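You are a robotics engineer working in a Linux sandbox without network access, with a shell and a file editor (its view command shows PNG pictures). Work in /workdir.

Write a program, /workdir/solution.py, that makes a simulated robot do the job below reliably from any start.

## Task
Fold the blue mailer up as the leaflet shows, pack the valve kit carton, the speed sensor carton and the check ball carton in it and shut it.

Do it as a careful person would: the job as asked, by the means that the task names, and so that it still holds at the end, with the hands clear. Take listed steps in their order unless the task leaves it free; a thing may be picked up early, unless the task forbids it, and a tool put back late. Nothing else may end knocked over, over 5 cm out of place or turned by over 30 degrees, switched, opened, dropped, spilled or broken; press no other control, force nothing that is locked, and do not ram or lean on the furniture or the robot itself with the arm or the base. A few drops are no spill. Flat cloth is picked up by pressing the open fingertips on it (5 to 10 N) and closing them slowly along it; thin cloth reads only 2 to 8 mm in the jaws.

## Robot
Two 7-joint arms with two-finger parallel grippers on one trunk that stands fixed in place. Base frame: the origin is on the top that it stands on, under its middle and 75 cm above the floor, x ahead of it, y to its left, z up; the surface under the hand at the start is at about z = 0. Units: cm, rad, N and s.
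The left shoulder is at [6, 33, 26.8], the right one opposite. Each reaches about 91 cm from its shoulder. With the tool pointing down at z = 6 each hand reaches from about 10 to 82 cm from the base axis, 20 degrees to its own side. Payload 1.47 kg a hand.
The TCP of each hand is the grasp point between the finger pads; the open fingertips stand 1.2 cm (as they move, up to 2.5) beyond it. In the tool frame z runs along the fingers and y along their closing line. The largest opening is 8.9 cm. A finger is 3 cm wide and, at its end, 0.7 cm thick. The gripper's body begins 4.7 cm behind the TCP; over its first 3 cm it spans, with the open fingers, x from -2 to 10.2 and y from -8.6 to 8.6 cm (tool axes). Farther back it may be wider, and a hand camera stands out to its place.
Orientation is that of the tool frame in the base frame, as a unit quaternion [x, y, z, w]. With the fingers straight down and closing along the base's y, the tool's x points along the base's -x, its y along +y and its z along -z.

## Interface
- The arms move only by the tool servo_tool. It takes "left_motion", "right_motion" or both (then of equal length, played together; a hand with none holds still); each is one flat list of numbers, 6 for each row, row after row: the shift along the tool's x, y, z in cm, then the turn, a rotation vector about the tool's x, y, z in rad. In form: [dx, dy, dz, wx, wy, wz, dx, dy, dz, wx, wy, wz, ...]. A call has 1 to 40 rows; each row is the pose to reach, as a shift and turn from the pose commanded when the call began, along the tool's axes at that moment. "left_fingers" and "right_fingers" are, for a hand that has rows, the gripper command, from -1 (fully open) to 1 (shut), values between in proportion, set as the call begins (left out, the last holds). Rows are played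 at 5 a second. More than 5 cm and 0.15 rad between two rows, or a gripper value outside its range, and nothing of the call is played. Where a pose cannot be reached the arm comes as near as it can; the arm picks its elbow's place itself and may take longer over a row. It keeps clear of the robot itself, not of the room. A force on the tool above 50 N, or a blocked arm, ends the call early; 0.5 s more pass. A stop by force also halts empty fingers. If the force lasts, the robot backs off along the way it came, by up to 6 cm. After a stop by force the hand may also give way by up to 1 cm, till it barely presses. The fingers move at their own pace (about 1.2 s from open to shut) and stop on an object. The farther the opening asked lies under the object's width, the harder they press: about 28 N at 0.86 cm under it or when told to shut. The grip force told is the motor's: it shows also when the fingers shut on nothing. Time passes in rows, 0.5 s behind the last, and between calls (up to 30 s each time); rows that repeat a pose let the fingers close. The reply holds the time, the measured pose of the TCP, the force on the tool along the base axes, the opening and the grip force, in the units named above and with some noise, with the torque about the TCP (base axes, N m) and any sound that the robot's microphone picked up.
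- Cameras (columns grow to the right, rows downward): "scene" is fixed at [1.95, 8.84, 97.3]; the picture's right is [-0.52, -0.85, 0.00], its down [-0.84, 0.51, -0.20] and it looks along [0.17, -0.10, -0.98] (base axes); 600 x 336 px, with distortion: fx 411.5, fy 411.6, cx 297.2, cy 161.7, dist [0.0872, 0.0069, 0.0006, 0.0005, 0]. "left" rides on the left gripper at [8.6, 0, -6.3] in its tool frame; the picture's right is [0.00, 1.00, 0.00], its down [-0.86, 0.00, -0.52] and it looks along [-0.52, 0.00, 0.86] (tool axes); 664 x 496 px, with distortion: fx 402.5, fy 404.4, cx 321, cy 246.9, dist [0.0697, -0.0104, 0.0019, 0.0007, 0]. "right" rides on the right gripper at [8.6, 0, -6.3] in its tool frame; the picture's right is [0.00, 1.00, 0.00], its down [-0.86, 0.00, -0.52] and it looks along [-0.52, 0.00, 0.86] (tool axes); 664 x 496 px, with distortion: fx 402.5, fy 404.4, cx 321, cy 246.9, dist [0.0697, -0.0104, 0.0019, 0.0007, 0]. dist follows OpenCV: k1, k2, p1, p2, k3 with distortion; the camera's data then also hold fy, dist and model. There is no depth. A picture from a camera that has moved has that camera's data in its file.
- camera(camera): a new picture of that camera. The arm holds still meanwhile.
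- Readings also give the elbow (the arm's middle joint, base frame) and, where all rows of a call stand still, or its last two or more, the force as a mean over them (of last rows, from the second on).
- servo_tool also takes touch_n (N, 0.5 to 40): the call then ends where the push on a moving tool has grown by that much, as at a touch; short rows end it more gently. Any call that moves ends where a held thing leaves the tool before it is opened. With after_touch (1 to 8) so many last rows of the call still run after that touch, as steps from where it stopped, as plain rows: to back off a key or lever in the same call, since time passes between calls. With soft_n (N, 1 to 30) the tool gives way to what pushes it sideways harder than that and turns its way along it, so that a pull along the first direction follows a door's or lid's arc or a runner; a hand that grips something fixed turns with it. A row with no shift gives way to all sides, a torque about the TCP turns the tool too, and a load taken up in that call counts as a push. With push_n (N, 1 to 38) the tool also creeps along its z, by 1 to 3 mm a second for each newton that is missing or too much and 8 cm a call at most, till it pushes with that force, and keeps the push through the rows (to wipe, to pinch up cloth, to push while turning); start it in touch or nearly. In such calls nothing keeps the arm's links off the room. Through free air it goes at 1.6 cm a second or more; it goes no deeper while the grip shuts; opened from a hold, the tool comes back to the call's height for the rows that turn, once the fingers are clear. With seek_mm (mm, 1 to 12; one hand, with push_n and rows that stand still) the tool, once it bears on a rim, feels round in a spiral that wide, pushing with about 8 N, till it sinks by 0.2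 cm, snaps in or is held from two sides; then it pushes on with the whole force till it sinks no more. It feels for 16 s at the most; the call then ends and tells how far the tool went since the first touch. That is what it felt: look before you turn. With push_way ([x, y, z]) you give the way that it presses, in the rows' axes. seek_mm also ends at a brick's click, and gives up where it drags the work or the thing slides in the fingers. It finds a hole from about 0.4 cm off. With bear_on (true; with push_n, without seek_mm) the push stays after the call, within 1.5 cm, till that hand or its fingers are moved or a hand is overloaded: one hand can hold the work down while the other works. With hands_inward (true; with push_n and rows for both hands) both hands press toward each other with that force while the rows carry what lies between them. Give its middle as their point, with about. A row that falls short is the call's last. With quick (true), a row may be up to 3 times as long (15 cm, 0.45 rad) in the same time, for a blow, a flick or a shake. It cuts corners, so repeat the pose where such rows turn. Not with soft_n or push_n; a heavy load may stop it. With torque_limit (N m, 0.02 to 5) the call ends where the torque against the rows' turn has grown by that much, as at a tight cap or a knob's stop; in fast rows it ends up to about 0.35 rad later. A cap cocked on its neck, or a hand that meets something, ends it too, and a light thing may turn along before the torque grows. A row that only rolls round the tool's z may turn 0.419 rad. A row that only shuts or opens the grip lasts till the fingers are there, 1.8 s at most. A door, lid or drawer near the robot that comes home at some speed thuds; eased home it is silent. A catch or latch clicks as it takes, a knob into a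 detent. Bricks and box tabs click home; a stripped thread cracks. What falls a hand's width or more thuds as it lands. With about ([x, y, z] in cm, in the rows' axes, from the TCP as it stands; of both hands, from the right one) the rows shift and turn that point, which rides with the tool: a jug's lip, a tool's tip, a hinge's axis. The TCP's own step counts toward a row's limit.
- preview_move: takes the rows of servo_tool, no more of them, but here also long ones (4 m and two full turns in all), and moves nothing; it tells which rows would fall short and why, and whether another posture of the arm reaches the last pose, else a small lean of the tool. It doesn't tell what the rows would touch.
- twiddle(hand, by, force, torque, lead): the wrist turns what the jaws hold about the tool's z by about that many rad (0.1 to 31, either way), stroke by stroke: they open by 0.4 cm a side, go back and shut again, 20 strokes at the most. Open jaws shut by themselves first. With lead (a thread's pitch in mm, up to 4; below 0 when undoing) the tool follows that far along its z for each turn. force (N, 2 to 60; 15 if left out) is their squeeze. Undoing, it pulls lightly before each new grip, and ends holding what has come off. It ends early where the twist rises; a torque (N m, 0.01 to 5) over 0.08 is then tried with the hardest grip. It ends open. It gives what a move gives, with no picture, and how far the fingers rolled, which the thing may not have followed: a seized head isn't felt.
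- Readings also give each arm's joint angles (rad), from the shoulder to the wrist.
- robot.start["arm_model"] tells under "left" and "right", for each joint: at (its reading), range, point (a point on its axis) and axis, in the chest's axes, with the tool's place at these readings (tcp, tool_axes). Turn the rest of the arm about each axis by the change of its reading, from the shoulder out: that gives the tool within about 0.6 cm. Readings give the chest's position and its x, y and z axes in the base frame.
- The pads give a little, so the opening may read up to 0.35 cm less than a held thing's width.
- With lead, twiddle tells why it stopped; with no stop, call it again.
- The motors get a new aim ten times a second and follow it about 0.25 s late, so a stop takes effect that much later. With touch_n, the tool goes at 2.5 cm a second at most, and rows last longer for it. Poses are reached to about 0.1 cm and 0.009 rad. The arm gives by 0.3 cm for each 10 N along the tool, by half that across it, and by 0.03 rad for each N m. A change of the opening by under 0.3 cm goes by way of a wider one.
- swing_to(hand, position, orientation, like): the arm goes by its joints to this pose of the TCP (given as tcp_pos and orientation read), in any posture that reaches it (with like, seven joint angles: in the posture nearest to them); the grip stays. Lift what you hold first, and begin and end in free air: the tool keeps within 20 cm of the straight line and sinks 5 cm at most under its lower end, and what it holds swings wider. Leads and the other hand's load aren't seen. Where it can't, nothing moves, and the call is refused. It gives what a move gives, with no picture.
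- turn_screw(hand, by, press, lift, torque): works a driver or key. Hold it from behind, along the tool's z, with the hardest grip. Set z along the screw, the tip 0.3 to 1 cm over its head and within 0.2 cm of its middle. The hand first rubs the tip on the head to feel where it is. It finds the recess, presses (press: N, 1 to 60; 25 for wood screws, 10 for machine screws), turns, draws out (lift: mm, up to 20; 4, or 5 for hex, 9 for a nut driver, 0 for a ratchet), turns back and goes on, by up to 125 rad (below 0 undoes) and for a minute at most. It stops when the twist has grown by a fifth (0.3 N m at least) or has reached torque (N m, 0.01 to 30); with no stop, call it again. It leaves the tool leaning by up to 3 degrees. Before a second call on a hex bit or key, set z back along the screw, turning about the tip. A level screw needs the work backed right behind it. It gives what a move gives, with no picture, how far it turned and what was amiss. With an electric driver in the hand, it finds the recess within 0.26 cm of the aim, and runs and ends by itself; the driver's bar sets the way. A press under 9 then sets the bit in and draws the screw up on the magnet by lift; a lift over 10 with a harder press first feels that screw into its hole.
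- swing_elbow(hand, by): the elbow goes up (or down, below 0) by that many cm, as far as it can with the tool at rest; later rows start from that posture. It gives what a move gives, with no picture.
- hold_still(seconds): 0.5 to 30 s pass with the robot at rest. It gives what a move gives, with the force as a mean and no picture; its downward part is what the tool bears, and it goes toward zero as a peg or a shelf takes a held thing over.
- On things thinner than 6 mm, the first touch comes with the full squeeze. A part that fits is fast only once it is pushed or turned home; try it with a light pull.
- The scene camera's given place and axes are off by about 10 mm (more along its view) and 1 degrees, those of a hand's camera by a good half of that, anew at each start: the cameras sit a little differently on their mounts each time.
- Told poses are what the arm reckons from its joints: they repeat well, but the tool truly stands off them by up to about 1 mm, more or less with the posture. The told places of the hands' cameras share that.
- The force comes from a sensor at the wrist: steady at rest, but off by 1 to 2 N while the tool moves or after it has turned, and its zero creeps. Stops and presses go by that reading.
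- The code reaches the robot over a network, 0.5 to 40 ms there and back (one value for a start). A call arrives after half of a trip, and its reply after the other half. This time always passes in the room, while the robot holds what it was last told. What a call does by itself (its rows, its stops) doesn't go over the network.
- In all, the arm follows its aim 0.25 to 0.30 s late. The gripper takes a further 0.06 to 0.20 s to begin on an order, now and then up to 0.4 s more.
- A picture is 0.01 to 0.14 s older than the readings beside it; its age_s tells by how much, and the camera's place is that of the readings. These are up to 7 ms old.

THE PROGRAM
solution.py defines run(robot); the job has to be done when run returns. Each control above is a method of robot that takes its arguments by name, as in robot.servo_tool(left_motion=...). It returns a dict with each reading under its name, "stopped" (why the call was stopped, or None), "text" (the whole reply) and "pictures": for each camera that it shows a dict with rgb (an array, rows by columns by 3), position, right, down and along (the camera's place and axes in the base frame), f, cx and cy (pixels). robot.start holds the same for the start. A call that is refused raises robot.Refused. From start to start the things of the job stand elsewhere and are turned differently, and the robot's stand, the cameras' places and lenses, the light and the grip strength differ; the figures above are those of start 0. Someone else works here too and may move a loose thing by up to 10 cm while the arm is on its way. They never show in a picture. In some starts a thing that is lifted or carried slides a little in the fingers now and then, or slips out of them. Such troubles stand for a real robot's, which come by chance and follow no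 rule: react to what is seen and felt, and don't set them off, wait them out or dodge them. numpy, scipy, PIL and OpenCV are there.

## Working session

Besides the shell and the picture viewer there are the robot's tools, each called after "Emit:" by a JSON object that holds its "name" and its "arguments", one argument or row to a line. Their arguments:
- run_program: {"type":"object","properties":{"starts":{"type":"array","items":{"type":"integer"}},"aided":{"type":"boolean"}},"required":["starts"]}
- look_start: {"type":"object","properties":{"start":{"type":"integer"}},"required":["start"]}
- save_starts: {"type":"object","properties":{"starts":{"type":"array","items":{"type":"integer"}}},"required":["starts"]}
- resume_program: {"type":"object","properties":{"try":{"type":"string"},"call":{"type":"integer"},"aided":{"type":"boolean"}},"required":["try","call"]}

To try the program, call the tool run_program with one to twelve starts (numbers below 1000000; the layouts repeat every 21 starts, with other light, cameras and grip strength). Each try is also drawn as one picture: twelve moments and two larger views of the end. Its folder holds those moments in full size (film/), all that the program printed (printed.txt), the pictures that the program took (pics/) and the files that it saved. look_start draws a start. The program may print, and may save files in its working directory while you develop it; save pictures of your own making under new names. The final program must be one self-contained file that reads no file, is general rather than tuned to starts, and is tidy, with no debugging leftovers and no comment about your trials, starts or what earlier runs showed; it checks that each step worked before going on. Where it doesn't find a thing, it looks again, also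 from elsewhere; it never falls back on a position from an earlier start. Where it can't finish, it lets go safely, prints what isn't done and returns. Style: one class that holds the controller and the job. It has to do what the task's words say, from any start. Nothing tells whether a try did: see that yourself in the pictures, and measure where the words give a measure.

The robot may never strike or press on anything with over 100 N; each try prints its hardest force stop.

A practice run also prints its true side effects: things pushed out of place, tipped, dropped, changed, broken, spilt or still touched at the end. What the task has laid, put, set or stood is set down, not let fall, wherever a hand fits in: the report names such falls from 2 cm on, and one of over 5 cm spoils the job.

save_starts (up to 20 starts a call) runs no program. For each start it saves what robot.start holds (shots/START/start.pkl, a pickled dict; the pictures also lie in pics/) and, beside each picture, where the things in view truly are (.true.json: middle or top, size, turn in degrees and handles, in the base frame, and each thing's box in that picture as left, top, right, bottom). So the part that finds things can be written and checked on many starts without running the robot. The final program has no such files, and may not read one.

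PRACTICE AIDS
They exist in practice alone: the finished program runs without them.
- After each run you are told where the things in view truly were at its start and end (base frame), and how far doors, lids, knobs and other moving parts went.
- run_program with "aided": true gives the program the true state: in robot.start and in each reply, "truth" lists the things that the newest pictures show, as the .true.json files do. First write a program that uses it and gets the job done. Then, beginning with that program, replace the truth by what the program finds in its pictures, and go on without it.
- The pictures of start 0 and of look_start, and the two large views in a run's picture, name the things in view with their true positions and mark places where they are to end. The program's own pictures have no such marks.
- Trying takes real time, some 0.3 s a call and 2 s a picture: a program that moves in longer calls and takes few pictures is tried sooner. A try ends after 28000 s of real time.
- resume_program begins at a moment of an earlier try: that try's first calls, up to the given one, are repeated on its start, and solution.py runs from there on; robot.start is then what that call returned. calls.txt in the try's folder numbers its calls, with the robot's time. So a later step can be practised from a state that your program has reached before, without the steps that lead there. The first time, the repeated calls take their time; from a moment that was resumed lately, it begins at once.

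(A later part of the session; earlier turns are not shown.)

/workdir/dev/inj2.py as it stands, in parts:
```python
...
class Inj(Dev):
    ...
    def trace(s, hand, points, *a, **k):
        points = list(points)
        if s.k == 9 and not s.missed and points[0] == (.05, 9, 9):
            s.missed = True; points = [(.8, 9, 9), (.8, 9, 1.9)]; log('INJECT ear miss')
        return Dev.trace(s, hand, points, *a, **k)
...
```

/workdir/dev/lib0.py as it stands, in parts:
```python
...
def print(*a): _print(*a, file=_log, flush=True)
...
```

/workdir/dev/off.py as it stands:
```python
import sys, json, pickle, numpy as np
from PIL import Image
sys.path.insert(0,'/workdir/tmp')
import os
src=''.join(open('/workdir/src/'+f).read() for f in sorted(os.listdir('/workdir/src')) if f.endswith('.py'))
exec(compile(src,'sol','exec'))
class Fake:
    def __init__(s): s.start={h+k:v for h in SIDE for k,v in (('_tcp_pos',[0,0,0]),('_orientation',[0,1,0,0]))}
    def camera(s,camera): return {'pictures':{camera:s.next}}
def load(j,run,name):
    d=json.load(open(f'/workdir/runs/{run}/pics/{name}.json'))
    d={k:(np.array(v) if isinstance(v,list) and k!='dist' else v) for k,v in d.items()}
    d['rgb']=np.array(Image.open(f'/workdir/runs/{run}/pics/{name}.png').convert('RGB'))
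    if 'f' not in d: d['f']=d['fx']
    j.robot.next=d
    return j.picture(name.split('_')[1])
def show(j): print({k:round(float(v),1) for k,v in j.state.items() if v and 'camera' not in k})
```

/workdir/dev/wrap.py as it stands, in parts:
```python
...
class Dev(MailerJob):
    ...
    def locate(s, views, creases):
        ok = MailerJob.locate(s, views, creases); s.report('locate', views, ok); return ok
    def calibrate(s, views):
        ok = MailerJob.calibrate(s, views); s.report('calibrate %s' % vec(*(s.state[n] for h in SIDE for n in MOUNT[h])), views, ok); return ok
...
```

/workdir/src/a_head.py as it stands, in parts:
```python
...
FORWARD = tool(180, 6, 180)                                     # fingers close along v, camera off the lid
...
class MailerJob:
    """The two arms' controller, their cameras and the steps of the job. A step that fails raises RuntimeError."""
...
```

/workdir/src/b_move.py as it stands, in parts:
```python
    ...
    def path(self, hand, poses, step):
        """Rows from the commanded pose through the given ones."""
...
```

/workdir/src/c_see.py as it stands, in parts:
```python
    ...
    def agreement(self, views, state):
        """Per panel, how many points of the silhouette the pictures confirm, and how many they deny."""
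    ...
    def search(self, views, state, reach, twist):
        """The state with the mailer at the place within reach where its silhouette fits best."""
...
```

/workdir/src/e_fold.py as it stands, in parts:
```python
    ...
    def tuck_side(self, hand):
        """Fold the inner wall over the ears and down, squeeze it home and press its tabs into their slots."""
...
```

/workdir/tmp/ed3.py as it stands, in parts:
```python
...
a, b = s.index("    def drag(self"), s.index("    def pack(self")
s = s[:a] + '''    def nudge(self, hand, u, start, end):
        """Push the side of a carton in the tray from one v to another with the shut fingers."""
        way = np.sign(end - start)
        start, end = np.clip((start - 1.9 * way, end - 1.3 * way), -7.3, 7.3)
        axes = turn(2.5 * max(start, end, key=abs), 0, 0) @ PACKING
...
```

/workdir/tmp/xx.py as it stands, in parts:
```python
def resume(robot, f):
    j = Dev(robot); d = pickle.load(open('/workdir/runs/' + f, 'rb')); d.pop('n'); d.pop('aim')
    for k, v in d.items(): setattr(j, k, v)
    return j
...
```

```bash
cd /workdir && cat > tmp/o4.py <<'EOF'
exec(open('/workdir/dev/off.py').read())
run='098_start135'; j=MailerJob(Fake()); L=lambda n: load(j,run,n)
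print(j.calibrate([L(n) for n in '049_left 050_right 053_left 054_right 056_left 057_right'.split()])); show(j)
j.state.update({'x':29,'y':5,'yaw':0,'front':90,'back':80,'flap':5,'lid':1,'left back ear':76,'left front ear':76,'right back ear':76,'right front ear':76,'right outer':23})
print(j.locate([L('206_right')],{'right outer':(0,60),'back':(60,92)})); show(j)
j.state['front']=np.clip(j.state['back']+1.5,70,77)
print(j.locate([L('215_left')],{})); show(j)
print(j.locate([L('218_right')],{})); show(j)
j.state.update({'right outer':88.,'right strip':6.,'right inner':6.,'front': 87., 'back': 85., 'left front ear': 88., 'left back ear': 88.})
v=[L('224_left'),L('225_right')]
print(j.locate(v,{'front':(70,92)}), j.agreement(v,j.state).sum(1)); show(j)
pickle.dump({'state':j.state,'cartons':{},'packed':[],'locked':set(),'n':0,'aim':0},open('/workdir/runs/098_start135/s187.pkl','wb'))
EOF
python3 tmp/o4.py; cat > dev/x.py <<'EOF'
def run(robot):
    j = resume(robot, '098_start135/s187.pkl'); j.peek=()
    def peek(tag):
        out = {}
        for cam in ('scene', 'right'):
            j.robot.camera(camera=cam); out.update({n: j.robot.T[n] for n in j.robot.fresh})
        m = out.get('blue mailer')
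        log('   ~', tag, m and (m['centre'], m['yaw']), ', '.join('%s %.1f' % (_ab(n), t['now']) for n, t in out.items() if 'now' in t and 'wing' not in n))
    peek('start'); log({k: round(v, 2) for k, v in j.state.items() if v})
    play = j.play
    def spy(*a, **k):
        r = play(*a, **k); peek(''); return r
    j.play = spy
    try: j.tuck_side('right')
    except RuntimeError as e: log(e)
EOF
dev/xb
```

```text
True
{'x': 7.9, 'y': 4.8, 'yaw': 0.6}
True
{'x': 29.1, 'y': 5.0, 'yaw': -0.1, 'front': 90.2, 'back': 75.1, 'lid': 1.0, 'flap': 5.0, 'left front ear': 76.0, 'left back ear': 76.0, 'right front ear': 78.9, 'right back ear': 73.9, 'right outer': 18.1}
True
{'x': 29.0, 'y': 5.2, 'yaw': -0.1, 'front': 76.6, 'back': 73.3, 'lid': 0.4, 'flap': 5.0, 'left front ear': 76.0, 'left back ear': 76.4, 'right front ear': 78.9, 'right back ear': 73.9, 'right outer': 18.1}
True
{'x': 28.9, 'y': 5.0, 'yaw': 0.0, 'front': 76.1, 'back': 73.1, 'lid': 0.4, 'flap': 5.0, 'left front ear': 76.0, 'left back ear': 76.4, 'right front ear': 79.1, 'right back ear': 73.8, 'right outer': 19.3}
True [105.  19.]
{'x': 29.0, 'y': 5.4, 'yaw': 0.0, 'front': 86.2, 'back': 85.0, 'lid': 0.4, 'flap': 5.0, 'left front ear': 88.0, 'left back ear': 88.0, 'right front ear': 80.6, 'right back ear': 73.8, 'right outer': 85.4, 'right strip': 6.0, 'right inner': 6.0}
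```

Emit:
{"name": "resume_program", "arguments": {
  "try": "098_start135",
  "call": 187,
  "aided": true
}}

```text
start 135: the program ran to its end; ended at 476 s after 149 calls; force stops 0; side effects: parts mailer left front ear is still touched; parts mailer left back ear is still touched; picture: runs/099_start135/film.png
truly, at the start (base frame, cm): blue mailer middle [12.7, -15.6, 0.2], turned -80.0 degrees; valve kit carton middle [20.2, 16.1, 0.9], turned 125.0 degrees; blue mailer inside top [13.1, -15.5, 0.3], turned -80.0 degrees; speed sensor carton middle [31.6, -39.7, 0.9], turned 7.0 degrees; check ball carton middle [26.2, -32.6, 0.8], turned 164.0 degrees; leaflet middle [51.4, -7.9, 13.3], turned -94.0 degrees; blue mailer tuck flap middle [37.3, -11.2, 0.2], turned to 0.0 degrees (shut 90.0, open 0.0); blue mailer lid middle [29.4, -12.6, 0.2], turned to 0.0 degrees (shut 90.0, open 0.0); blue mailer left lid wing middle [27.5, -2.3, 0.2], turned to 0.0 degrees (shut 90.0, open 0.0); blue mailer right lid wing middle [31.2, -23.0, 0.2], turned to 0.0 degrees (shut 90.0, open 0.0); blue mailer back wall middle [21.1, -14.1, 0.2], turned to -0.0 degrees (shut 90.0, open 0.0); blue mailer left back ear middle [19.0, -2.9, 0.2], turned to -0.0 degrees (shut 90.0, open 0.0); blue mailer right back ear middle [22.9, -25.3, 0.2], turned to -0.0 degrees (shut 90.0, open 0.0); blue mailer right inner wall middle [16.1, -34.7, 0.2], turned to -0.0 degrees (shut 90.0, open 0.0); blue mailer right wall top middle [15.5, -31.4, 0.2], turned to -0.0 degrees (shut 90.0, open 0.0); blue mailer left outer wall middle [10.5, -3.3, 0.2], turned to 0.0 degrees (shut 90.0, open 0.0)
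truly, at the end (base frame, cm): blue mailer middle [28.9, 5.3, 0.2], turned -90.0 degrees; valve kit carton middle [32.9, 33.7, 0.9], turned -90.0 degrees; blue mailer inside top [29.3, 5.3, 0.3], turned -90.0 degrees; speed sensor carton middle [31.6, -39.7, 0.9], turned 7.0 degrees; check ball carton middle [26.2, -32.6, 0.8], turned 164.0 degrees; blue mailer right wall top middle [28.9, -3.8, 6.6], turned to 69.6 degrees (shut 90.0, open 0.0); blue mailer right inner wall middle [28.9, -3.4, 3.6], turned to 108.8 degrees (shut 90.0, open 0.0); blue mailer right outer wall middle [28.9, -4.1, 3.3], turned to 89.8 degrees (shut 90.0, open 0.0); blue mailer left outer wall middle [28.9, 17.8, 0.2], turned to 0.4 degrees (shut 90.0, open 0.0); blue mailer right front ear middle [25.8, -3.8, 3.3], turned to 89.5 degrees (shut 90.0, open 0.0); blue mailer left wall top middle [28.9, 21.2, 0.2], turned to -0.0 degrees (shut 90.0, open 0.0); blue mailer front wall middle [23.4, 5.3, 3.3], turned to 87.6 degrees (shut 90.0, open 0.0); blue mailer back wall middle [34.7, 5.3, 3.3], turned to 83.7 degrees (shut 90.0, open 0.0); blue mailer left inner wall middle [28.9, 24.7, 0.2], turned to -0.1 degrees (shut 90.0, open 0.0); blue mailer lid middle [35.6, 5.3, 11.6], turned to 0.4 degrees (shut 90.0, open 0.0); blue mailer tuck flap middle [36.2, 5.3, 19.6], turned to 3.7 degrees (shut 90.0, open 0.0)
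truly, parts that move: blue mailer tuck flap turns from 90 (shut) to 0 (open) degrees: 0 at the start, 0 to 89 on the way, 3.7 at the end; blue mailer lid turns from 90 (shut) to 0 (open) degrees: 0 at the start, -0.1 to 4.2 on the way, 0.4 at the end; blue mailer left lid wing turns from 90 (shut) to 0 (open) degrees: 0 at the start, 0 to 0.2 on the way, 0 at the end; blue mailer right lid wing turns from 90 (shut) to 0 (open) degrees: 0 at the start, 0 to 0.6 on the way, 0.1 at the end; blue mailer back wall turns from 90 (shut) to 0 (open) degrees: -0 at the start, -0 to 148.1 on the way, 83.7 at the end; blue mailer left back ear turns from 90 (shut) to 0 (open) degrees: -0 at the start, -28.4 to 146.5 on the way, 89.7 at the end; blue mailer right back ear turns from 90 (shut) to 0 (open) degrees: -0 at the start, -28.4 to 148 on the way, 90 at the end; blue mailer right inner wall turns from 90 (shut) to 0 (open) degrees: -0 at the start, -0 to 110.7 on the way, 108.8 at the end
```

```bash
cd /workdir && dev/b; sed -E 's/<[^ ]*//; s/stopped in row ([0-9]+) \((left|right) hand\): /STOP\1 /; s/ was asked.*as far along as//; s/\. +/ /g; s/\.\]/]/; s/ +/ /g; s/, flap [0-9.-]+//; s/, lid [0-9.-]+//; s/, L(outer|inner|strip) [0-9.-]+//g' runs/099_start135/log.txt | cut -c1-190 | head -42
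```

```text
 ~ start ([28.9, 5.4, 0.2], -90.0) Louter 0.3, Rinner 5.7, Rstrip 6.2, front 86.5, back 82.6, Router 85.7, Rfe 88.9, Rbe 88.6
{'x': np.float64(29.02), 'y': np.float64(5.44), 'yaw': np.float64(0.04), 'front': np.float64(86.25), 'back': np.float64(85.0), 'lid': np.float64(0.44), 'flap': np.float64(5.0), 'left front e
 3 tuck_side:1305 r [ 0.05 -7.76 7.19] F [ 2 -0 2] g 5.76 
 ~ ([28.9, 5.4, 0.2], -90.0) Rstrip 74.7, Rinner 11.9, Router 90.4, Rfe 90.0, front 86.7, back 82.8
 6 tuck_side:1306 r [-0.01 -7.11 4.55] F [2 0 3] g 5.8 
 ~ ([28.9, 5.4, 0.2], -90.0) Rstrip 88.1, Rinner 28.1, Router 90.3, Rfe 89.8, front 87.2, back 83.3
 9 tuck_side:1307 r [ 0 -7.34 4.58] F [ 2 -3 4] g 4.46 
 ~ ([28.9, 5.3, 0.2], -90.0) Rstrip 89.1, Rinner 31.3, Router 90.4, Rfe 90.0, front 87.5, back 83.6
 12 grip:250 r [ 0 -7.34 4.58] F [ 2 -3 4] g 4.46 
 ~ ([28.9, 5.3, 0.2], -90.0) Rstrip 89.1, Rinner 31.3, Router 90.4, Rfe 90.0, front 87.5, back 83.7
 15 tuck_side:1311 r [ 0.02 -7.38 3.23] F [ 2 -0 -0] g 4.39 STOP5 the held thing left the tool; the commanded pose is now the measured one
 16 tuck_side:1311 r [-0.02 -8.96 1.28] F [3 2 1] g 4.32 
 ~ ([28.9, 5.2, 0.2], -90.0) Router 90.0, Rinner 68.4, Rstrip 90.8, Rfe 89.5, front 87.7, back 83.9
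 ~ ([28.9, 5.2, 0.2], -90.0) Router 90.0, Rinner 68.4, Rstrip 90.8, Rfe 89.5, front 87.7, back 83.9
 21 tuck_side:1312 r [ 0.04 -9.13 1.25] F [ 3 -2 4] g 0.94 
 ~ ([29.0, 5.3, 0.2], -90.0) Rinner 110.7, Router 90.0, Rstrip 69.4, Rfe 89.6, front 87.7, back 83.9
 24 grip:250 r [ 0.03 -9.13 1.25] F [ 3 -2 5] g 0.94 
 ~ ([29.0, 5.3, 0.2], -90.0) Rinner 110.6, Router 90.1, Rstrip 69.5, Rfe 89.6, front 87.7, back 83.9
 27 grip:250 r [ 0.02 -9.14 1.27] F [2 0 1] g 3.02 
 ~ ([28.9, 5.3, 0.2], -90.0) Rinner 109.2, Router 89.8, Rstrip 69.5, Rfe 89.5, front 87.7, back 83.9
 30 tuck_side:1315 r [ 0.08 -9 8 ] F [3 0 1] g 3.02 
 ~ ([28.9, 5.3, 0.2], -90.0) Rstrip 69.5, Rinner 109.2, Router 89.8, Rfe 89.5, front 87.7, back 83.9
 33 grip:250 r [ 0.08 -8.99 8.04] F [2 0 1] g 0.0 
 ~ ([28.9, 5.3, 0.2], -90.0) Rstrip 69.5, Rinner 109.1, Router 89.8, Rfe 89.5, front 87.7, back 83.9
 36 trace:316 r [-0.03 -8.94 7.4 ] F [2 0 0] g 0.0 
 ~ ([28.9, 5.3, 0.2], -90.0) Rstrip 69.5, Rinner 109.1, Router 89.8, Rfe 89.5, front 87.7, back 83.9
 39 lift:258 r [ 0.04 -8.71 6.96] F [-1 1 3] g 0.0 STOP7 TOUCH
 ~ ([29.0, 5.2, 0.2], -90.0) Rstrip 69.6, Rinner 108.9, Router 89.8, Rfe 89.5, front 87.7, back 83.8
 42 lift:258 r [ 0.03 -8.92 8.4 ] F [-0 0 -0] g 0.0 
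 ~ ([28.9, 5.3, 0.2], -90.0) Rstrip 69.6, Rinner 108.9, Router 89.8, Rfe 89.5, front 87.7, back 83.8
 45 trace:316 r [-0.01 -8.95 7.38] F [-0 0 0] g 0.0 
 ~ ([28.9, 5.3, 0.2], -90.0) Rstrip 69.6, Rinner 108.8, Router 89.8, Rfe 89.5, front 87.7, back 83.8
 48 lift:258 r [ 0.04 -8.69 6.94] F [-1 1 4] g 0.0 STOP10 TOUCH was asked; the commanded pose now lies on the row's line, as far along a
 ~ ([28.9, 5.2, 0.2], -90.0) Rstrip 69.7, Rinner 108.6, Router 89.8, Rfe 89.5, front 87.6, back 83.8
 51 lift:258 r [-0.08 -8.89 8.28] F [-0 -0 -0] g 0.0 
 ~ ([28.9, 5.3, 0.2], -90.0) Rstrip 69.7, Rinner 108.6, Router 89.8, Rfe 89.5, front 87.6, back 83.8
 54 tuck_side:1326 r [ 0.07 -7.75 8.43] F [ 0 -0 -0] g 4.28 
 ~ ([28.9, 5.2, 0.2], -90.0) Rstrip 69.6, Rinner 108.6, Router 89.8, Rfe 89.5, front 87.6, back 83.8, Lbe 89.6
 57 grip:250 r [ 0.07 -7.75 8.43] F [ 0 0 -0] g 4.28 
 ~ ([28.9, 5.2, 0.2], -90.0) Lbe 89.6, Rstrip 69.6, Rinner 108.5, Router 89.8, Rfe 89.5, front 87.6, back 83.8
 60 tuck_side:1328 r [ 0.03 -7.77 5.02] F [-0 -0 -0] g 4.28 
 ~ ([28.9, 5.3, 0.2], -90.0) Rstrip 69.6, Lbe 89.7, Rinner 108.5, Router 89.8, Rfe 89.5, front 87.6, back 83.8
```

```bash
cd /workdir && cat > tmp/o5.py <<'EOF'
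import glob,re,json,os
def tr(d,n):
    t=json.load(open(f'{d}/t{n:03d}.json')); T={x['name']:x for x in t['truth'] or []}
    g=lambda k: T.get('blue mailer '+k,{}).get('now',float('nan'))
    return t['state'],g('front wall'),g('back wall')
for d in sorted(glob.glob('runs/095_*')+glob.glob('runs/097_*')+glob.glob('runs/087_*')+glob.glob('runs/083_*')):
    L=open(d+'/log.txt').read().split('===== 8')
    if len(L)<2: continue
    L=L[1].split('=====')[0].split('\n')
    if any('INJECT' in l for l in L): continue
    out=[]
    for l in L:
        if l.startswith('* '):
            m=re.search(r'front ([0-9/]+)\??, back ([0-9/]+)',l); out.append('f%s b%s'%m.groups())
    k=max(i for i,l in enumerate(L) if 'plough_side' in l)
    ns=[int(m.group(1)) for l in L[k:] for m in [re.match(r'\s+(\d+) ',l)] if m]
    tt=[n for n in range(ns[0],ns[0]+12) if os.path.exists(f'{d}/t{n:03d}.json')]
    vals=[tr(d,n)[1:] for n in tt]
    last=[[v[i] for v in vals if v[i]==v[i]][-1:] for i in (0,1)]
    print(d[5:].replace('_start',':'),' | '.join(out),'=>',last)
EOF
python3 tmp/o5.py
```

```text
083:75 f91/90 b75/74 | f77/77 b74/74 | f75/76 b74/73 => [[88.4], [84.9]]
083:76 f91/90 b75/74 | f76/78 b74 | f76/77 b74/73 => [[88.2], [84.2]]
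083:77 f91/90 b76/74 | f77/78 b76 | f76/77 b75/73 => [[88.8], [84.2]]
083:78 f91/90 b75/74 | f77/77 b76/74 | f77/76 b74/73 => [[85.9], [82.6]]
083:79 f91/90 b77/74 | f77/78 b76 | f78/77 b76/73 => [[88.6], [84.3]]
083:80 f91/90 b75/74 | f78/77 b75 | f77/77 b75/74 => [[87.8], [84.5]]
083:81 f91/90 b75/74 | f76/77 b75 | f77/77 b75/74 => [[88.1], [84.7]]
083:82 f90/89 b74/73 | f75/75 b74 | f75/75 b74/73 => [[87.7], [85.8]]
083:83 f90/89 b75/74 | f77/76 b76 | f76/76 b76/74 => [[87.5], [86.0]]
083:84 f90/90 b75/74 | f77/77 b75 | f77/77 b75/73 => [[88.0], [84.4]]
083:85 f91/90 b76/74 | f78/78 b75/74 | f77/77 b75/74 => [[87.7], [84.1]]
083:86 f91/90 b76/74 | f77/77 b76 | f77/77 b76/73 => [[87.5], [83.9]]
087:87 f90/89 b77/74 | f77/77 b75/74 | f77/77 b75/74 => [[], []]
087:88 f90/89 b75/74 | f76/76 b75 | f75/76 b74/73 => [[], []]
087:89 f90/89 b77/74 | f77/77 b77 | f74/77 b76/74 => [[], []]
087:90 f90/90 b76/75 | f77/77 b76 | f76/77 b75/74 => [[], []]
087:91 f91/90 b75/74 | f76/77 b75/74 | f76/77 b75/74 => [[], []]
087:92 f91/90 b76/74 | f77/77 b74/74 | f77/76 b74/73 => [[], []]
087:93 f91/90 b76/74 | f77/78 b74 | f76/77 b74/73 => [[], []]
087:94 f91/90 b75/74 | f76/76 b75 | f75/75 b75/73 => [[], []]
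087:95 f92/90 b76/74 | f77/78 b76 | f78/77 b75/73 => [[], []]
087:96 f91/90 b78/74 | f77/78 b75/73 | f76/76 b75/72 => [[], []]
087:97 f91/90 b75/74 | f76/77 b76 | f77/76 b75/73 => [[], []]
087:98 f91/90 b76/74 | f77/78 b76 | f78/78 b75/73 => [[], []]
095:111 f90/89 b75/74 | f76/76 b75 | f76/76 b74/73 | f88/88 b86/85 => [[88.2], [85.1]]
095:112 f90/90 b75/74 | f76/76 b75/74 | f76/76 b75/74 | f87/87 b84/84 => [[86.6], [84.1]]
095:113 f90/90 b77/75 | f77/77 b75 | f77/76 b76/75 | f87/87 b85/85 => [[87.2], [85.3]]
095:114 f90/89 b76/74 | f78/77 b75 | f77/76 b75/73 | f87/88 b79/85 => [[88.1], [84.6]]
095:115 f90/90 b76/74 | f77/77 b76/74 | f76/76 b76/72 | f87/88 b85/84 => [[87.9], [83.9]]
095:116 f90/90 b76/74 | f77/77 b75 | f77/76 b75/72 | f87/88 b87/84 => [[87.6], [84.5]]
095:117 f90/90 b76/74 | f77/77 b74 | f76/76 b74/72 | f87/87 b85/82 => [[86.8], [82.5]]
095:118 f90/89 b75/74 | f76/76 b75 | f76/75 b74/73 | f87/87 b85/84 => [[87.0], [84.4]]
095:119 f90/90 b77/74 | f77/77 b76 | f76/76 b75/72 | f87/88 b85/84 => [[87.6], [83.7]]
095:120 f90/90 b74/73 | f76/76 b75/73 | f75/75 b74/72 | f86/86 b84/84 => [[86.1], [83.9]]
095:121 f90/89 b76/74 | f77/77 b76 | f76/76 b76/72 | f86/86 b85/83 => [[86.3], [82.8]]
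095:122 f90/90 b75/74 | f77/77 b75 | f76/76 b75/73 | f87/88 b85/84 => [[87.8], [84.5]]
097:123 f90/89 b75/74 | f76/76 b75 | f76/76 b75/74 | f88/89 b86/86 => [[88.7], [85.6]]
097:125 f90/89 b75/74 | f76/76 b75 | f76/76 b75/73 | f88/88 b86/85 => [[88.3], [85.0]]
097:127 f90/89 b74/73 | f75/75 b74 | f75/74 b74/72 | f87/88 b85/85 => [[87.6], [85.1]]
097:129 f90/89 b75/74 | f76/76 b74/74 | f76/75 b74/73 | f87/88 b85/84 => [[87.5], [84.3]]
097:134 f90/89 b76/74 | f77/77 b74/74 | f77/76 b74/73 | f88/88 b85/85 => [[88.3], [84.8]]
```

```bash
cd /workdir && cat > dev/x.py <<'EOF'
def run(robot):
    j = resume(robot, '098_start135/s187.pkl'); j.peek=()
    def peek(tag):
        out = {}
        for cam in ('scene', 'right'):
            j.robot.camera(camera=cam); out.update({n: j.robot.T[n] for n in j.robot.fresh})
        log('   ~', tag, ', '.join('%s %.1f' % (_ab(n), t['now']) for n, t in out.items() if n in ('front', 'back', 'right strip', 'right inner', 'right outer')))
    lift = j.lift; count = [0]
    def spy(hand, height, **k):
        r = lift(hand, height, **k)
        if hand == 'right' and height == 1.5:
            peek('after press'); count[0] += 1
            if 'click' not in j.heard and count[0] < 4:
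                lift('left', -.15, step=.15); peek('pulled')
        return r
    j.lift = spy
    try: j.tuck_side('right')
    except RuntimeError as e: log(e)
EOF
dev/xb
```

```text
(no output)
```

Emit:
{"name": "resume_program", "arguments": {
  "try": "098_start135",
  "call": 187,
  "aided": true
}}

```text
start 135: the program ran to its end; ended at 421 s after 16 calls; force stops 0; side effects: parts mailer left front ear is still touched; parts mailer left back ear is still touched; picture: runs/100_start135/film.png
truly, at the start (base frame, cm): blue mailer middle [12.7, -15.6, 0.2], turned -80.0 degrees; valve kit carton middle [20.2, 16.1, 0.9], turned 125.0 degrees; blue mailer inside top [13.1, -15.5, 0.3], turned -80.0 degrees; speed sensor carton middle [31.6, -39.7, 0.9], turned 7.0 degrees; check ball carton middle [26.2, -32.6, 0.8], turned 164.0 degrees; leaflet middle [51.4, -7.9, 13.3], turned -94.0 degrees; blue mailer tuck flap middle [37.3, -11.2, 0.2], turned to 0.0 degrees (shut 90.0, open 0.0); blue mailer lid middle [29.4, -12.6, 0.2], turned to 0.0 degrees (shut 90.0, open 0.0); blue mailer left lid wing middle [27.5, -2.3, 0.2], turned to 0.0 degrees (shut 90.0, open 0.0); blue mailer right lid wing middle [31.2, -23.0, 0.2], turned to 0.0 degrees (shut 90.0, open 0.0); blue mailer back wall middle [21.1, -14.1, 0.2], turned to -0.0 degrees (shut 90.0, open 0.0); blue mailer left back ear middle [19.0, -2.9, 0.2], turned to -0.0 degrees (shut 90.0, open 0.0); blue mailer right back ear middle [22.9, -25.3, 0.2], turned to -0.0 degrees (shut 90.0, open 0.0); blue mailer right inner wall middle [16.1, -34.7, 0.2], turned to -0.0 degrees (shut 90.0, open 0.0); blue mailer right wall top middle [15.5, -31.4, 0.2], turned to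 -0.0 degrees (shut 90.0, open 0.0); blue mailer left outer wall middle [10.5, -3.3, 0.2], turned to 0.0 degrees (shut 90.0, open 0.0)
truly, at the end (base frame, cm): blue mailer middle [28.9, 5.3, 0.2], turned -90.0 degrees; valve kit carton middle [32.9, 33.7, 0.9], turned -90.0 degrees; blue mailer inside top [29.3, 5.3, 0.3], turned -90.0 degrees; speed sensor carton middle [31.6, -39.7, 0.9], turned 7.0 degrees; check ball carton middle [26.2, -32.6, 0.8], turned 164.0 degrees; blue mailer left front ear middle [25.8, 14.3, 3.3], turned to 89.9 degrees (shut 90.0, open 0.0); blue mailer left back ear middle [32.3, 14.3, 3.4], turned to 89.9 degrees (shut 90.0, open 0.0); blue mailer right wall top middle [28.9, -3.7, 6.5], turned to 81.3 degrees (shut 90.0, open 0.0); blue mailer left outer wall middle [28.9, 17.8, 0.2], turned to 0.3 degrees (shut 90.0, open 0.0); blue mailer right lid wing middle [35.6, -5.2, 11.7], turned to 0.2 degrees (shut 90.0, open 0.0); blue mailer right inner wall middle [28.9, -3.4, 3.5], turned to 98.0 degrees (shut 90.0, open 0.0); blue mailer right outer wall middle [28.9, -4.1, 3.3], turned to 89.6 degrees (shut 90.0, open 0.0); blue mailer left wall top middle [28.9, 21.3, 0.2], turned to -0.0 degrees (shut 90.0, open 0.0); blue mailer right front ear middle [25.8, -3.7, 3.3], turned to 89.5 degrees (shut 90.0, open 0.0); blue mailer front wall middle [23.4, 5.3, 3.3], turned to 87.6 degrees (shut 90.0, open 0.0); blue mailer back wall middle [34.7, 5.3, 3.3], turned to 83.8 degrees (shut 90.0, open 0.0)
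truly, parts that move: blue mailer tuck flap turns from 90 (shut) to 0 (open) degrees: 0 at the start, 0 to 0 on the way, 0 at the end; blue mailer lid turns from 90 (shut) to 0 (open) degrees: 0 at the start, 0 to 0 on the way, 0 at the end; blue mailer left lid wing turns from 90 (shut) to 0 (open) degrees: 0 at the start, 0 to 0 on the way, 0 at the end; blue mailer right lid wing turns from 90 (shut) to 0 (open) degrees: 0 at the start, 0 to 0.2 on the way, 0.2 at the end; blue mailer back wall turns from 90 (shut) to 0 (open) degrees: -0 at the start, -0 to 83.9 on the way, 83.8 at the end; blue mailer left back ear turns from 90 (shut) to 0 (open) degrees: -0 at the start, -0 to 91.8 on the way, 89.9 at the end; blue mailer right back ear turns from 90 (shut) to 0 (open) degrees: -0 at the start, -0 to 90 on the way, 89.4 at the end; blue mailer right inner wall turns from 90 (shut) to 0 (open) degrees: -0 at the start, -0 to 108.6 on the way, 98 at the end
```

```bash
cd /workdir && dev/b; cat > dev/f <<'EOF'
#!/bin/bash
# dev/f RUN START [width]: compact whole log
sed -E 's/<[^ ]*//; s/stopped in row ([0-9]+) \((left|right) hand\): /STOP\1 /; s/ was asked.*as far along a[s]?//; s/; the commanded pose is now.*one//; s/\. +/ /g; s/\.\]/]/; s/ +/ /g; s/ J\[[^]]*\]//' /workdir/runs/$1_start$2/log.txt | cut -c1-${3:-150}
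EOF
chmod +x dev/f; dev/f 100 135 | grep -v ' grip:\| trace:' | tail -32
```

```text
 1 tuck_side:1305 r [ 0.06 -7.78 7.18] F [ 3 -0 2] g 5.76 
 2 tuck_side:1306 r [ 0.05 -7.14 4.59] F [2 0 3] g 5.8 
 3 tuck_side:1307 r [ 0.06 -7.33 4.55] F [ 2 -3 4] g 4.46 
 5 tuck_side:1311 r [ 0.04 -7.39 2.69] F [ 2 -0 0] g 4.36 STOP6 the held thing left the tool
 6 tuck_side:1311 r [ 0.02 -8.96 1.23] F [2 1 1] g 4.32 
 7 tuck_side:1312 r [ 0.06 -9.17 1.3 ] F [ 2 -2 4] g 0.94 
 10 tuck_side:1315 r [ 0.05 -9.06 7.98] F [2 0 0] g 3.02 
 13 lift:258 r [ 0.05 -8.86 6.88] F [-1 0 2] g 0.0 STOP7 TOUCH heard: click, click
 14 lift:258 r [ 0.04 -8.9 8.35] F [0 0 0] g 0.0 
 ~ after press Rstrip 81.3, Rinner 98.0, Router 89.6, front 87.6, back 83.8
```

```bash
cd /workdir && dev/f 099 135 200 | sed -E 's/, (flap|lid|L[a-z]+|Rfe|Rbe|front) [0-9.-]+//g; s/~ \(\[[^)]*\)/~/' | awk 'NR>42' | paste - - | cut -c1-210 | tail -32
```

```text
 63 grip:250 r [ 0.03 -7.76 5.04] F [ 0 -0 -0] g 4.25 	 ~ Rstrip 69.6, Rinner 108.4, Router 89.8, back 83.8
 66 tuck_side:1311 r [ 0.07 -9 1.22] F [ 0 1 -0] g 4.28 	 ~ Router 88.5, Rinner 94.1, Rstrip 67.0, back 83.8
 69 tuck_side:1312 r [ 0.06 -9.08 1.18] F [ 0 -2 0] g 0.94 	 ~ Rinner 110.0, Router 90.0, Rstrip 70.0, back 83.8
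 72 grip:250 r [ 0.07 -9.04 1.19] F [ 0 -3 0] g 0.94 	 ~ Rinner 110.0, Router 90.0, Rstrip 70.0, back 83.8
 75 grip:250 r [ 0.1 -9 1.2] F [-0 -0 -0] g 3.02 	 ~ Rinner 109.3, Router 89.8, Rstrip 69.4, back 83.8
 78 tuck_side:1315 r [ 0.1 -8.99 7.98] F [ 0 -0 -0] g 3.02 	 ~ Rstrip 69.4, Rinner 109.2, Router 89.8, back 83.8
 81 grip:250 r [ 0.1 -8.98 8.07] F [ 0 -0 -0] g 0.0 	 ~ Rstrip 69.4, Rinner 109.2, Router 89.8, back 83.8
 84 trace:316 r [ 2.3 -8.89 7.38] F [-0 -0 -0] g 0.0 	 ~ Rstrip 69.4, Rinner 109.1, Router 89.8, back 83.8
 87 lift:258 r [ 2.33 -8.7 6.93] F [-1 -0 4] g 0.0 STOP10 TOUCH	 ~ Rstrip 69.6, Rinner 108.9, Router 89.8, back 83.8
 90 lift:258 r [ 2.24 -8.91 8.29] F [1 0 0] g 0.0 	 ~ Rstrip 69.6, Rinner 108.9, Router 89.8, back 83.8
 93 trace:316 r [-2.16 -8.87 7.39] F [1 0 0] g 0.0 	 ~ Rstrip 69.5, Rinner 108.9, Router 89.8, back 83.8
 96 lift:258 r [-2.02 -8.51 6.91] F [-0 2 3] g 0.0 STOP10 TOUCH	 ~ Rstrip 69.6, Rinner 108.7, Router 89.8, back 83.8
 99 lift:258 r [-2.17 -8.92 8.23] F [-0 -0 0] g 0.0 ERR 0.4/1 	 ~ Lbe 89.3, Rstrip 69.6, Rinner 108.7, Router 89.8, back 83.8
 102 tuck_side:1326 r [ 0.02 -7.7 8.54] F [-0 -0 0] g 4.32 	 ~ Lbe 89.5, Rstrip 69.6, Rinner 108.7, Router 89.8, back 83.8
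 105 grip:250 r [-0.01 -7.71 8.54] F [-0 -0 0] g 4.32 	 ~ Lbe 89.6, Rstrip 69.6, Rinner 108.7, Router 89.8, back 83.8
 108 tuck_side:1328 r [ 0 -7.74 5.04] F [-0 -0 0] g 4.32 	 ~ Rstrip 69.6, Rinner 108.6, Router 89.8, back 83.8
 111 grip:250 r [ 0.01 -7.73 5.07] F [-0 0 0] g 4.32 	 ~ Rstrip 69.6, Rinner 108.5, Router 89.8, back 83.8
 114 tuck_side:1311 r [-0.01 -8.99 1.23] F [0 1 0] g 4.28 	 ~ Router 88.5, Rinner 93.4, Rstrip 67.3, back 83.8
 117 tuck_side:1312 r [-0.02 -9.08 1.22] F [-0 -3 1] g 0.94 	 ~ Rinner 110.2, Router 90.1, Rstrip 69.8, back 83.8
 120 grip:250 r [-0.02 -9.05 1.22] F [-0 -2 1] g 0.94 	 ~ Rinner 110.3, Router 90.1, Rstrip 69.8, back 83.8
 123 grip:250 r [ 0.01 -8.97 1.33] F [-0 0 0] g 3.02 	 ~ Rinner 109.2, Router 89.8, Rstrip 69.5, back 83.8
 126 tuck_side:1315 r [ 0.04 -8.99 8.1 ] F [0 0 0] g 3.02 	 ~ Rstrip 69.5, Rinner 109.2, Router 89.8, back 83.8
 129 grip:250 r [ 0.05 -8.98 8.14] F [0 0 0] g 0.0 	 ~ Rstrip 69.4, Rinner 109.1, Router 89.8, back 83.8
 132 trace:316 r [ 0.1 -8.87 7.47] F [-0 -0 0] g 0.0 	 ~ Rstrip 69.4, Rinner 109.1, Router 89.8, back 83.8
 135 lift:258 r [ 0.08 -8.57 6.77] F [-4 -4 23] g 0.0 ERR 1.2/1 	 ~ Rstrip 68.8, Rinner 109.7, Router 90.4, back 83.7
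 138 lift:258 r [ 0.03 -8.91 7.05] F [-0 -0 -0] g 0.0 	 ~ Rstrip 69.6, Rinner 108.9, Router 89.8, back 83.7
 141 tuck_side:1326 r [ 0.04 -7.8 8.56] F [0 0 0] g 4.28 	 ~ Rstrip 69.6, Rinner 108.9, Router 89.8, back 83.7
 144 grip:250 r [ 0.03 -7.8 8.56] F [-0 0 -0] g 4.28 	 ~ Lbe 89.6, Rstrip 69.6, Rinner 108.8, Router 89.8, back 83.7
 147 tuck_side:1328 r [ 0.06 -7.74 5.04] F [-0 0 -0] g 4.28 	 ~ Rstrip 69.6, Rinner 108.8, Router 89.8, back 83.7
the tabs of the right side wall did not click home	
```

```bash
cd /workdir && head -2 runs/099_start135/calls.txt; sed -n '236,242p' runs/099_start135/calls.txt; wc -l runs/099_start135/calls.txt; cat > dev/x.py <<'EOF'
def run(robot):
    j = resume(robot, '098_start135/s187.pkl'); j.peek=()
    def peek(tag):
        out = {}
        for cam in ('scene', 'right'):
            j.robot.camera(camera=cam); out.update({n: j.robot.T[n] for n in j.robot.fresh})
        log('   ~', tag, ', '.join('%s %.1f' % (_ab(n), t['now']) for n, t in out.items() if n in ('front', 'back', 'right strip', 'right inner', 'right outer')))
    peek('start')
    j.aim['left'] = (j.aim['left'][0] - (0, 0, .3), j.aim['left'][1])
    for k in range(4):
        j.lift('left', -.15, step=.15); peek('pulled')
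        j.trace('right', [(0, -8.9, 7.4)], FORWARD); j.lift('right', -1.8, step=.2, touch_n=10); j.lift('right', 1.5); peek('pressed')
        if 'click' in j.heard: break
EOF
dev/xb
```

```text
1 2.4 s servo_tool
2 5.5 s swing_to
236 425.2 s camera
237 425.3 s camera
238 426.0 s servo_tool
239 426.0 s camera
240 426.0 s camera
241 427.3 s servo_tool
242 427.3 s camera
336 runs/099_start135/calls.txt
```

Emit:
{"name": "resume_program", "arguments": {
  "try": "099_start135",
  "call": 238,
  "aided": true
}}

```text
start 135: the program ran to its end; ended at 444 s after 34 calls; force stops 0; side effects: parts mailer left front ear is still touched; parts mailer left back ear is still touched; picture: runs/101_start135/film.png
truly, at the start (base frame, cm): blue mailer middle [12.7, -15.6, 0.2], turned -80.0 degrees; valve kit carton middle [20.2, 16.1, 0.9], turned 125.0 degrees; blue mailer inside top [13.1, -15.5, 0.3], turned -80.0 degrees; speed sensor carton middle [31.6, -39.7, 0.9], turned 7.0 degrees; check ball carton middle [26.2, -32.6, 0.8], turned 164.0 degrees; leaflet middle [51.4, -7.9, 13.3], turned -94.0 degrees; blue mailer tuck flap middle [37.3, -11.2, 0.2], turned to 0.0 degrees (shut 90.0, open 0.0); blue mailer lid middle [29.4, -12.6, 0.2], turned to 0.0 degrees (shut 90.0, open 0.0); blue mailer left lid wing middle [27.5, -2.3, 0.2], turned to 0.0 degrees (shut 90.0, open 0.0); blue mailer right lid wing middle [31.2, -23.0, 0.2], turned to 0.0 degrees (shut 90.0, open 0.0); blue mailer back wall middle [21.1, -14.1, 0.2], turned to -0.0 degrees (shut 90.0, open 0.0); blue mailer left back ear middle [19.0, -2.9, 0.2], turned to -0.0 degrees (shut 90.0, open 0.0); blue mailer right back ear middle [22.9, -25.3, 0.2], turned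 to -0.0 degrees (shut 90.0, open 0.0); blue mailer right inner wall middle [16.1, -34.7, 0.2], turned to -0.0 degrees (shut 90.0, open 0.0); blue mailer right wall top middle [15.5, -31.4, 0.2], turned to -0.0 degrees (shut 90.0, open 0.0); blue mailer left outer wall middle [10.5, -3.3, 0.2], turned to 0.0 degrees (shut 90.0, open 0.0)
truly, at the end (base frame, cm): blue mailer middle [29.0, 5.2, 0.2], turned -90.0 degrees; valve kit carton middle [32.9, 33.7, 0.9], turned -90.0 degrees; blue mailer inside top [29.4, 5.2, 0.3], turned -90.0 degrees; speed sensor carton middle [31.6, -39.7, 0.9], turned 7.0 degrees; check ball carton middle [26.2, -32.6, 0.8], turned 164.0 degrees; blue mailer left front ear middle [25.8, 14.2, 3.2], turned to 90.0 degrees (shut 90.0, open 0.0); blue mailer left back ear middle [32.3, 14.2, 3.4], turned to 90.0 degrees (shut 90.0, open 0.0); blue mailer right wall top middle [29.0, -3.8, 6.6], turned to 69.8 degrees (shut 90.0, open 0.0); blue mailer left outer wall middle [29.0, 17.7, 0.2], turned to 0.4 degrees (shut 90.0, open 0.0); blue mailer right lid wing middle [35.5, -5.3, 11.7], turned to 0.1 degrees (shut 90.0, open 0.0); blue mailer right inner wall middle [29.0, -3.4, 3.6], turned to 107.8 degrees (shut 90.0, open 0.0); blue mailer right outer wall middle [29.0, -4.2, 3.3], turned to 89.8 degrees (shut 90.0, open 0.0); blue mailer left wall top middle [29.0, 21.2, 0.2], turned to -0.0 degrees (shut 90.0, open 0.0); blue mailer right front ear middle [25.8, -3.8, 3.2], turned to 89.5 degrees (shut 90.0, open 0.0); blue mailer front wall middle [23.4, 5.2, 3.3], turned to 88.0 degrees (shut 90.0, open 0.0); blue mailer back wall middle [34.7, 5.2, 3.3], turned to 84.2 degrees (shut 90.0, open 0.0)
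truly, parts that move: blue mailer tuck flap turns from 90 (shut) to 0 (open) degrees: 0 at the start, 0 to 0 on the way, 0 at the end; blue mailer lid turns from 90 (shut) to 0 (open) degrees: 0 at the start, 0 to 0 on the way, 0 at the end; blue mailer left lid wing turns from 90 (shut) to 0 (open) degrees: 0 at the start, 0 to 0 on the way, 0 at the end; blue mailer right lid wing turns from 90 (shut) to 0 (open) degrees: 0 at the start, 0 to 0.2 on the way, 0.1 at the end; blue mailer back wall turns from 90 (shut) to 0 (open) degrees: -0 at the start, -0 to 84.2 on the way, 84.2 at the end; blue mailer left back ear turns from 90 (shut) to 0 (open) degrees: -0 at the start, -0 to 91.8 on the way, 90 at the end; blue mailer right back ear turns from 90 (shut) to 0 (open) degrees: -0 at the start, -0 to 90 on the way, 89.5 at the end; blue mailer right inner wall turns from 90 (shut) to 0 (open) degrees: -0 at the start, -0 to 110.7 on the way, 107.8 at the end
```

```bash
cd /workdir && dev/b; dev/f 101 135 | grep -v ' grip:\| trace:' | tail -32
```

```text
 ~ start Rstrip 69.7, Rinner 108.6, Router 89.8, front 87.6, back 83.8
 3 lift:258 l [-0 8.81 0.93] F [ 0 -0 3] g 0.29 ERR 0.5/0 
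 ~ pulled Rstrip 69.6, Rinner 108.6, Router 89.8, front 87.7, back 83.9
 7 lift:258 r [ 0.1 -8.69 6.94] F [0 0 3] g 0.0 STOP8 TOUCH
 8 lift:258 r [ 0 -8.9 8.31] F [ 0 -0 -0] g 0.0 
 ~ pressed Rstrip 69.7, Rinner 108.4, Router 89.8, front 87.7, back 83.9
 11 lift:258 l [0.01 8.79 0.92] F [-0 0 3] g 0.29 
 ~ pulled Rstrip 69.7, Rinner 108.4, Router 89.8, front 87.8, back 83.9
 15 lift:258 r [ 0.05 -8.74 6.96] F [ 0 -0 2] g 0.0 STOP7 TOUCH
 16 lift:258 r [ 0.1 -8.92 8.35] F [-0 -0 -0] g 0.0 
 ~ pressed Rstrip 69.8, Rinner 108.2, Router 89.8, front 87.8, back 84.0
 19 lift:258 l [0.04 8.78 0.9 ] F [0 0 3] g 0.29 
 ~ pulled Rstrip 69.7, Rinner 108.2, Router 89.8, front 87.8, back 84.0
 23 lift:258 r [ 0.01 -8.74 6.97] F [-0 0 3] g 0.0 STOP7 TOUCH
 24 lift:258 r [-0.04 -8.83 8.34] F [-0 -0 0] g 0.0 
 ~ pressed Rstrip 69.7, Rinner 108.0, Router 89.8, front 87.9, back 84.1
 27 lift:258 l [0.04 8.74 0.89] F [-0 0 3] g 0.29 
 ~ pulled Rstrip 69.7, Rinner 108.0, Router 89.8, front 87.9, back 84.1
 31 lift:258 r [ 0.09 -8.72 6.95] F [1 0 3] g 0.0 STOP8 TOUCH
 32 lift:258 r [ 0.07 -8.88 8.39] F [ 0 0 -0] g 0.0 
 ~ pressed Rstrip 69.8, Rinner 107.8, Router 89.8, front 88.0, back 84.2
```

```bash
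cd /workdir && rm -rf tmp/ticket && mkdir tmp/ticket && cat > dev/x.py <<'EOF'
import os
def ticket():
    for k in range(100):
        try: os.mkdir('/workdir/tmp/ticket/%d' % k); return k
        except FileExistsError: pass
def run(robot):
    j = resume(robot, '098_start135/s187.pkl'); j.peek=(); k = ticket()
    def peek(tag):
        out = {}
        for cam in ('scene', 'right'):
            j.robot.camera(camera=cam); out.update({n: j.robot.T[n] for n in j.robot.fresh})
        log('PEEK', tag, ' '.join('%s %.1f' % (_ab(n), out[n]['now']) for n in ('front', 'back', 'right outer', 'right strip', 'right inner') if n in out))
    pull = (0, .2)[k % 2]; j.state['y'] += (0, .06, -.06, .1)[k // 2 % 4]
    if pull: j.lift('left', -pull, step=.1)
    peek('pull %.1f' % pull)
    grip, lift = j.grip, j.lift
    def g(hand, gap, rows=4):
        r = grip(hand, gap, rows)
        if rows in (6, 4, 2): peek('grip %.1f' % gap)
        return r
    def l(hand, height, **kw):
        r = lift(hand, height, **kw)
        if height == 1.5:
            peek('pressed ' + j.heard)
            raise RuntimeError('done')
        return r
    j.grip, j.lift = g, l
    try: j.tuck_side('right')
    except RuntimeError as e: log(e)
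EOF
dev/xb
```

```text
(no output)
```

Emit:
{"name": "resume_program", "arguments": {
  "try": "098_start135",
  "call": 187,
  "aided": true
}}

```text
start 135: the program ran to its end; ended at 422 s after 24 calls; force stops 0; side effects: parts mailer left front ear is still touched; parts mailer left back ear is still touched; picture: runs/102_start135/film.png
truly, at the start (base frame, cm): blue mailer middle [12.7, -15.6, 0.2], turned -80.0 degrees; valve kit carton middle [20.2, 16.1, 0.9], turned 125.0 degrees; blue mailer inside top [13.1, -15.5, 0.3], turned -80.0 degrees; speed sensor carton middle [31.6, -39.7, 0.9], turned 7.0 degrees; check ball carton middle [26.2, -32.6, 0.8], turned 164.0 degrees; leaflet middle [51.4, -7.9, 13.3], turned -94.0 degrees; blue mailer tuck flap middle [37.3, -11.2, 0.2], turned to 0.0 degrees (shut 90.0, open 0.0); blue mailer lid middle [29.4, -12.6, 0.2], turned to 0.0 degrees (shut 90.0, open 0.0); blue mailer left lid wing middle [27.5, -2.3, 0.2], turned to 0.0 degrees (shut 90.0, open 0.0); blue mailer right lid wing middle [31.2, -23.0, 0.2], turned to 0.0 degrees (shut 90.0, open 0.0); blue mailer back wall middle [21.1, -14.1, 0.2], turned to -0.0 degrees (shut 90.0, open 0.0); blue mailer left back ear middle [19.0, -2.9, 0.2], turned to -0.0 degrees (shut 90.0, open 0.0); blue mailer right back ear middle [22.9, -25.3, 0.2], turned to -0.0 degrees (shut 90.0, open 0.0); blue mailer right inner wall middle [16.1, -34.7, 0.2], turned to -0.0 degrees (shut 90.0, open 0.0); blue mailer right wall top middle [15.5, -31.4, 0.2], turned to -0.0 degrees (shut 90.0, open 0.0); blue mailer left outer wall middle [10.5, -3.3, 0.2], turned to 0.0 degrees (shut 90.0, open 0.0)
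truly, at the end (base frame, cm): blue mailer middle [28.9, 5.3, 0.2], turned -90.0 degrees; valve kit carton middle [32.9, 33.7, 0.9], turned -90.0 degrees; blue mailer inside top [29.3, 5.3, 0.3], turned -90.0 degrees; speed sensor carton middle [31.6, -39.7, 0.9], turned 7.0 degrees; check ball carton middle [26.2, -32.6, 0.8], turned 164.0 degrees; blue mailer left front ear middle [25.8, 14.3, 3.3], turned to 89.9 degrees (shut 90.0, open 0.0); blue mailer left back ear middle [32.3, 14.3, 3.4], turned to 90.0 degrees (shut 90.0, open 0.0); blue mailer right wall top middle [29.0, -3.7, 6.5], turned to 81.3 degrees (shut 90.0, open 0.0); blue mailer left outer wall middle [28.9, 17.8, 0.2], turned to 0.4 degrees (shut 90.0, open 0.0); blue mailer right lid wing middle [35.5, -5.2, 11.7], turned to 0.2 degrees (shut 90.0, open 0.0); blue mailer right inner wall middle [29.0, -3.4, 3.5], turned to 97.9 degrees (shut 90.0, open 0.0); blue mailer right outer wall middle [29.0, -4.1, 3.3], turned to 89.6 degrees (shut 90.0, open 0.0); blue mailer left wall top middle [28.9, 21.3, 0.2], turned to -0.0 degrees (shut 90.0, open 0.0); blue mailer right front ear middle [25.8, -3.7, 3.3], turned to 89.5 degrees (shut 90.0, open 0.0); blue mailer front wall middle [23.4, 5.3, 3.3], turned to 87.6 degrees (shut 90.0, open 0.0); blue mailer back wall middle [34.7, 5.3, 3.3], turned to 83.9 degrees (shut 90.0, open 0.0)
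truly, parts that move: blue mailer tuck flap turns from 90 (shut) to 0 (open) degrees: 0 at the start, 0 to 0 on the way, 0 at the end; blue mailer lid turns from 90 (shut) to 0 (open) degrees: 0 at the start, 0 to 0 on the way, 0 at the end; blue mailer left lid wing turns from 90 (shut) to 0 (open) degrees: 0 at the start, 0 to 0 on the way, 0 at the end; blue mailer right lid wing turns from 90 (shut) to 0 (open) degrees: 0 at the start, 0 to 0.2 on the way, 0.2 at the end; blue mailer back wall turns from 90 (shut) to 0 (open) degrees: -0 at the start, -0 to 83.9 on the way, 83.9 at the end; blue mailer left back ear turns from 90 (shut) to 0 (open) degrees: -0 at the start, -0 to 91.8 on the way, 90 at the end; blue mailer right back ear turns from 90 (shut) to 0 (open) degrees: -0 at the start, -0 to 90 on the way, 90 at the end; blue mailer right inner wall turns from 90 (shut) to 0 (open) degrees: -0 at the start, -0 to 108.2 on the way, 97.9 at the end
```

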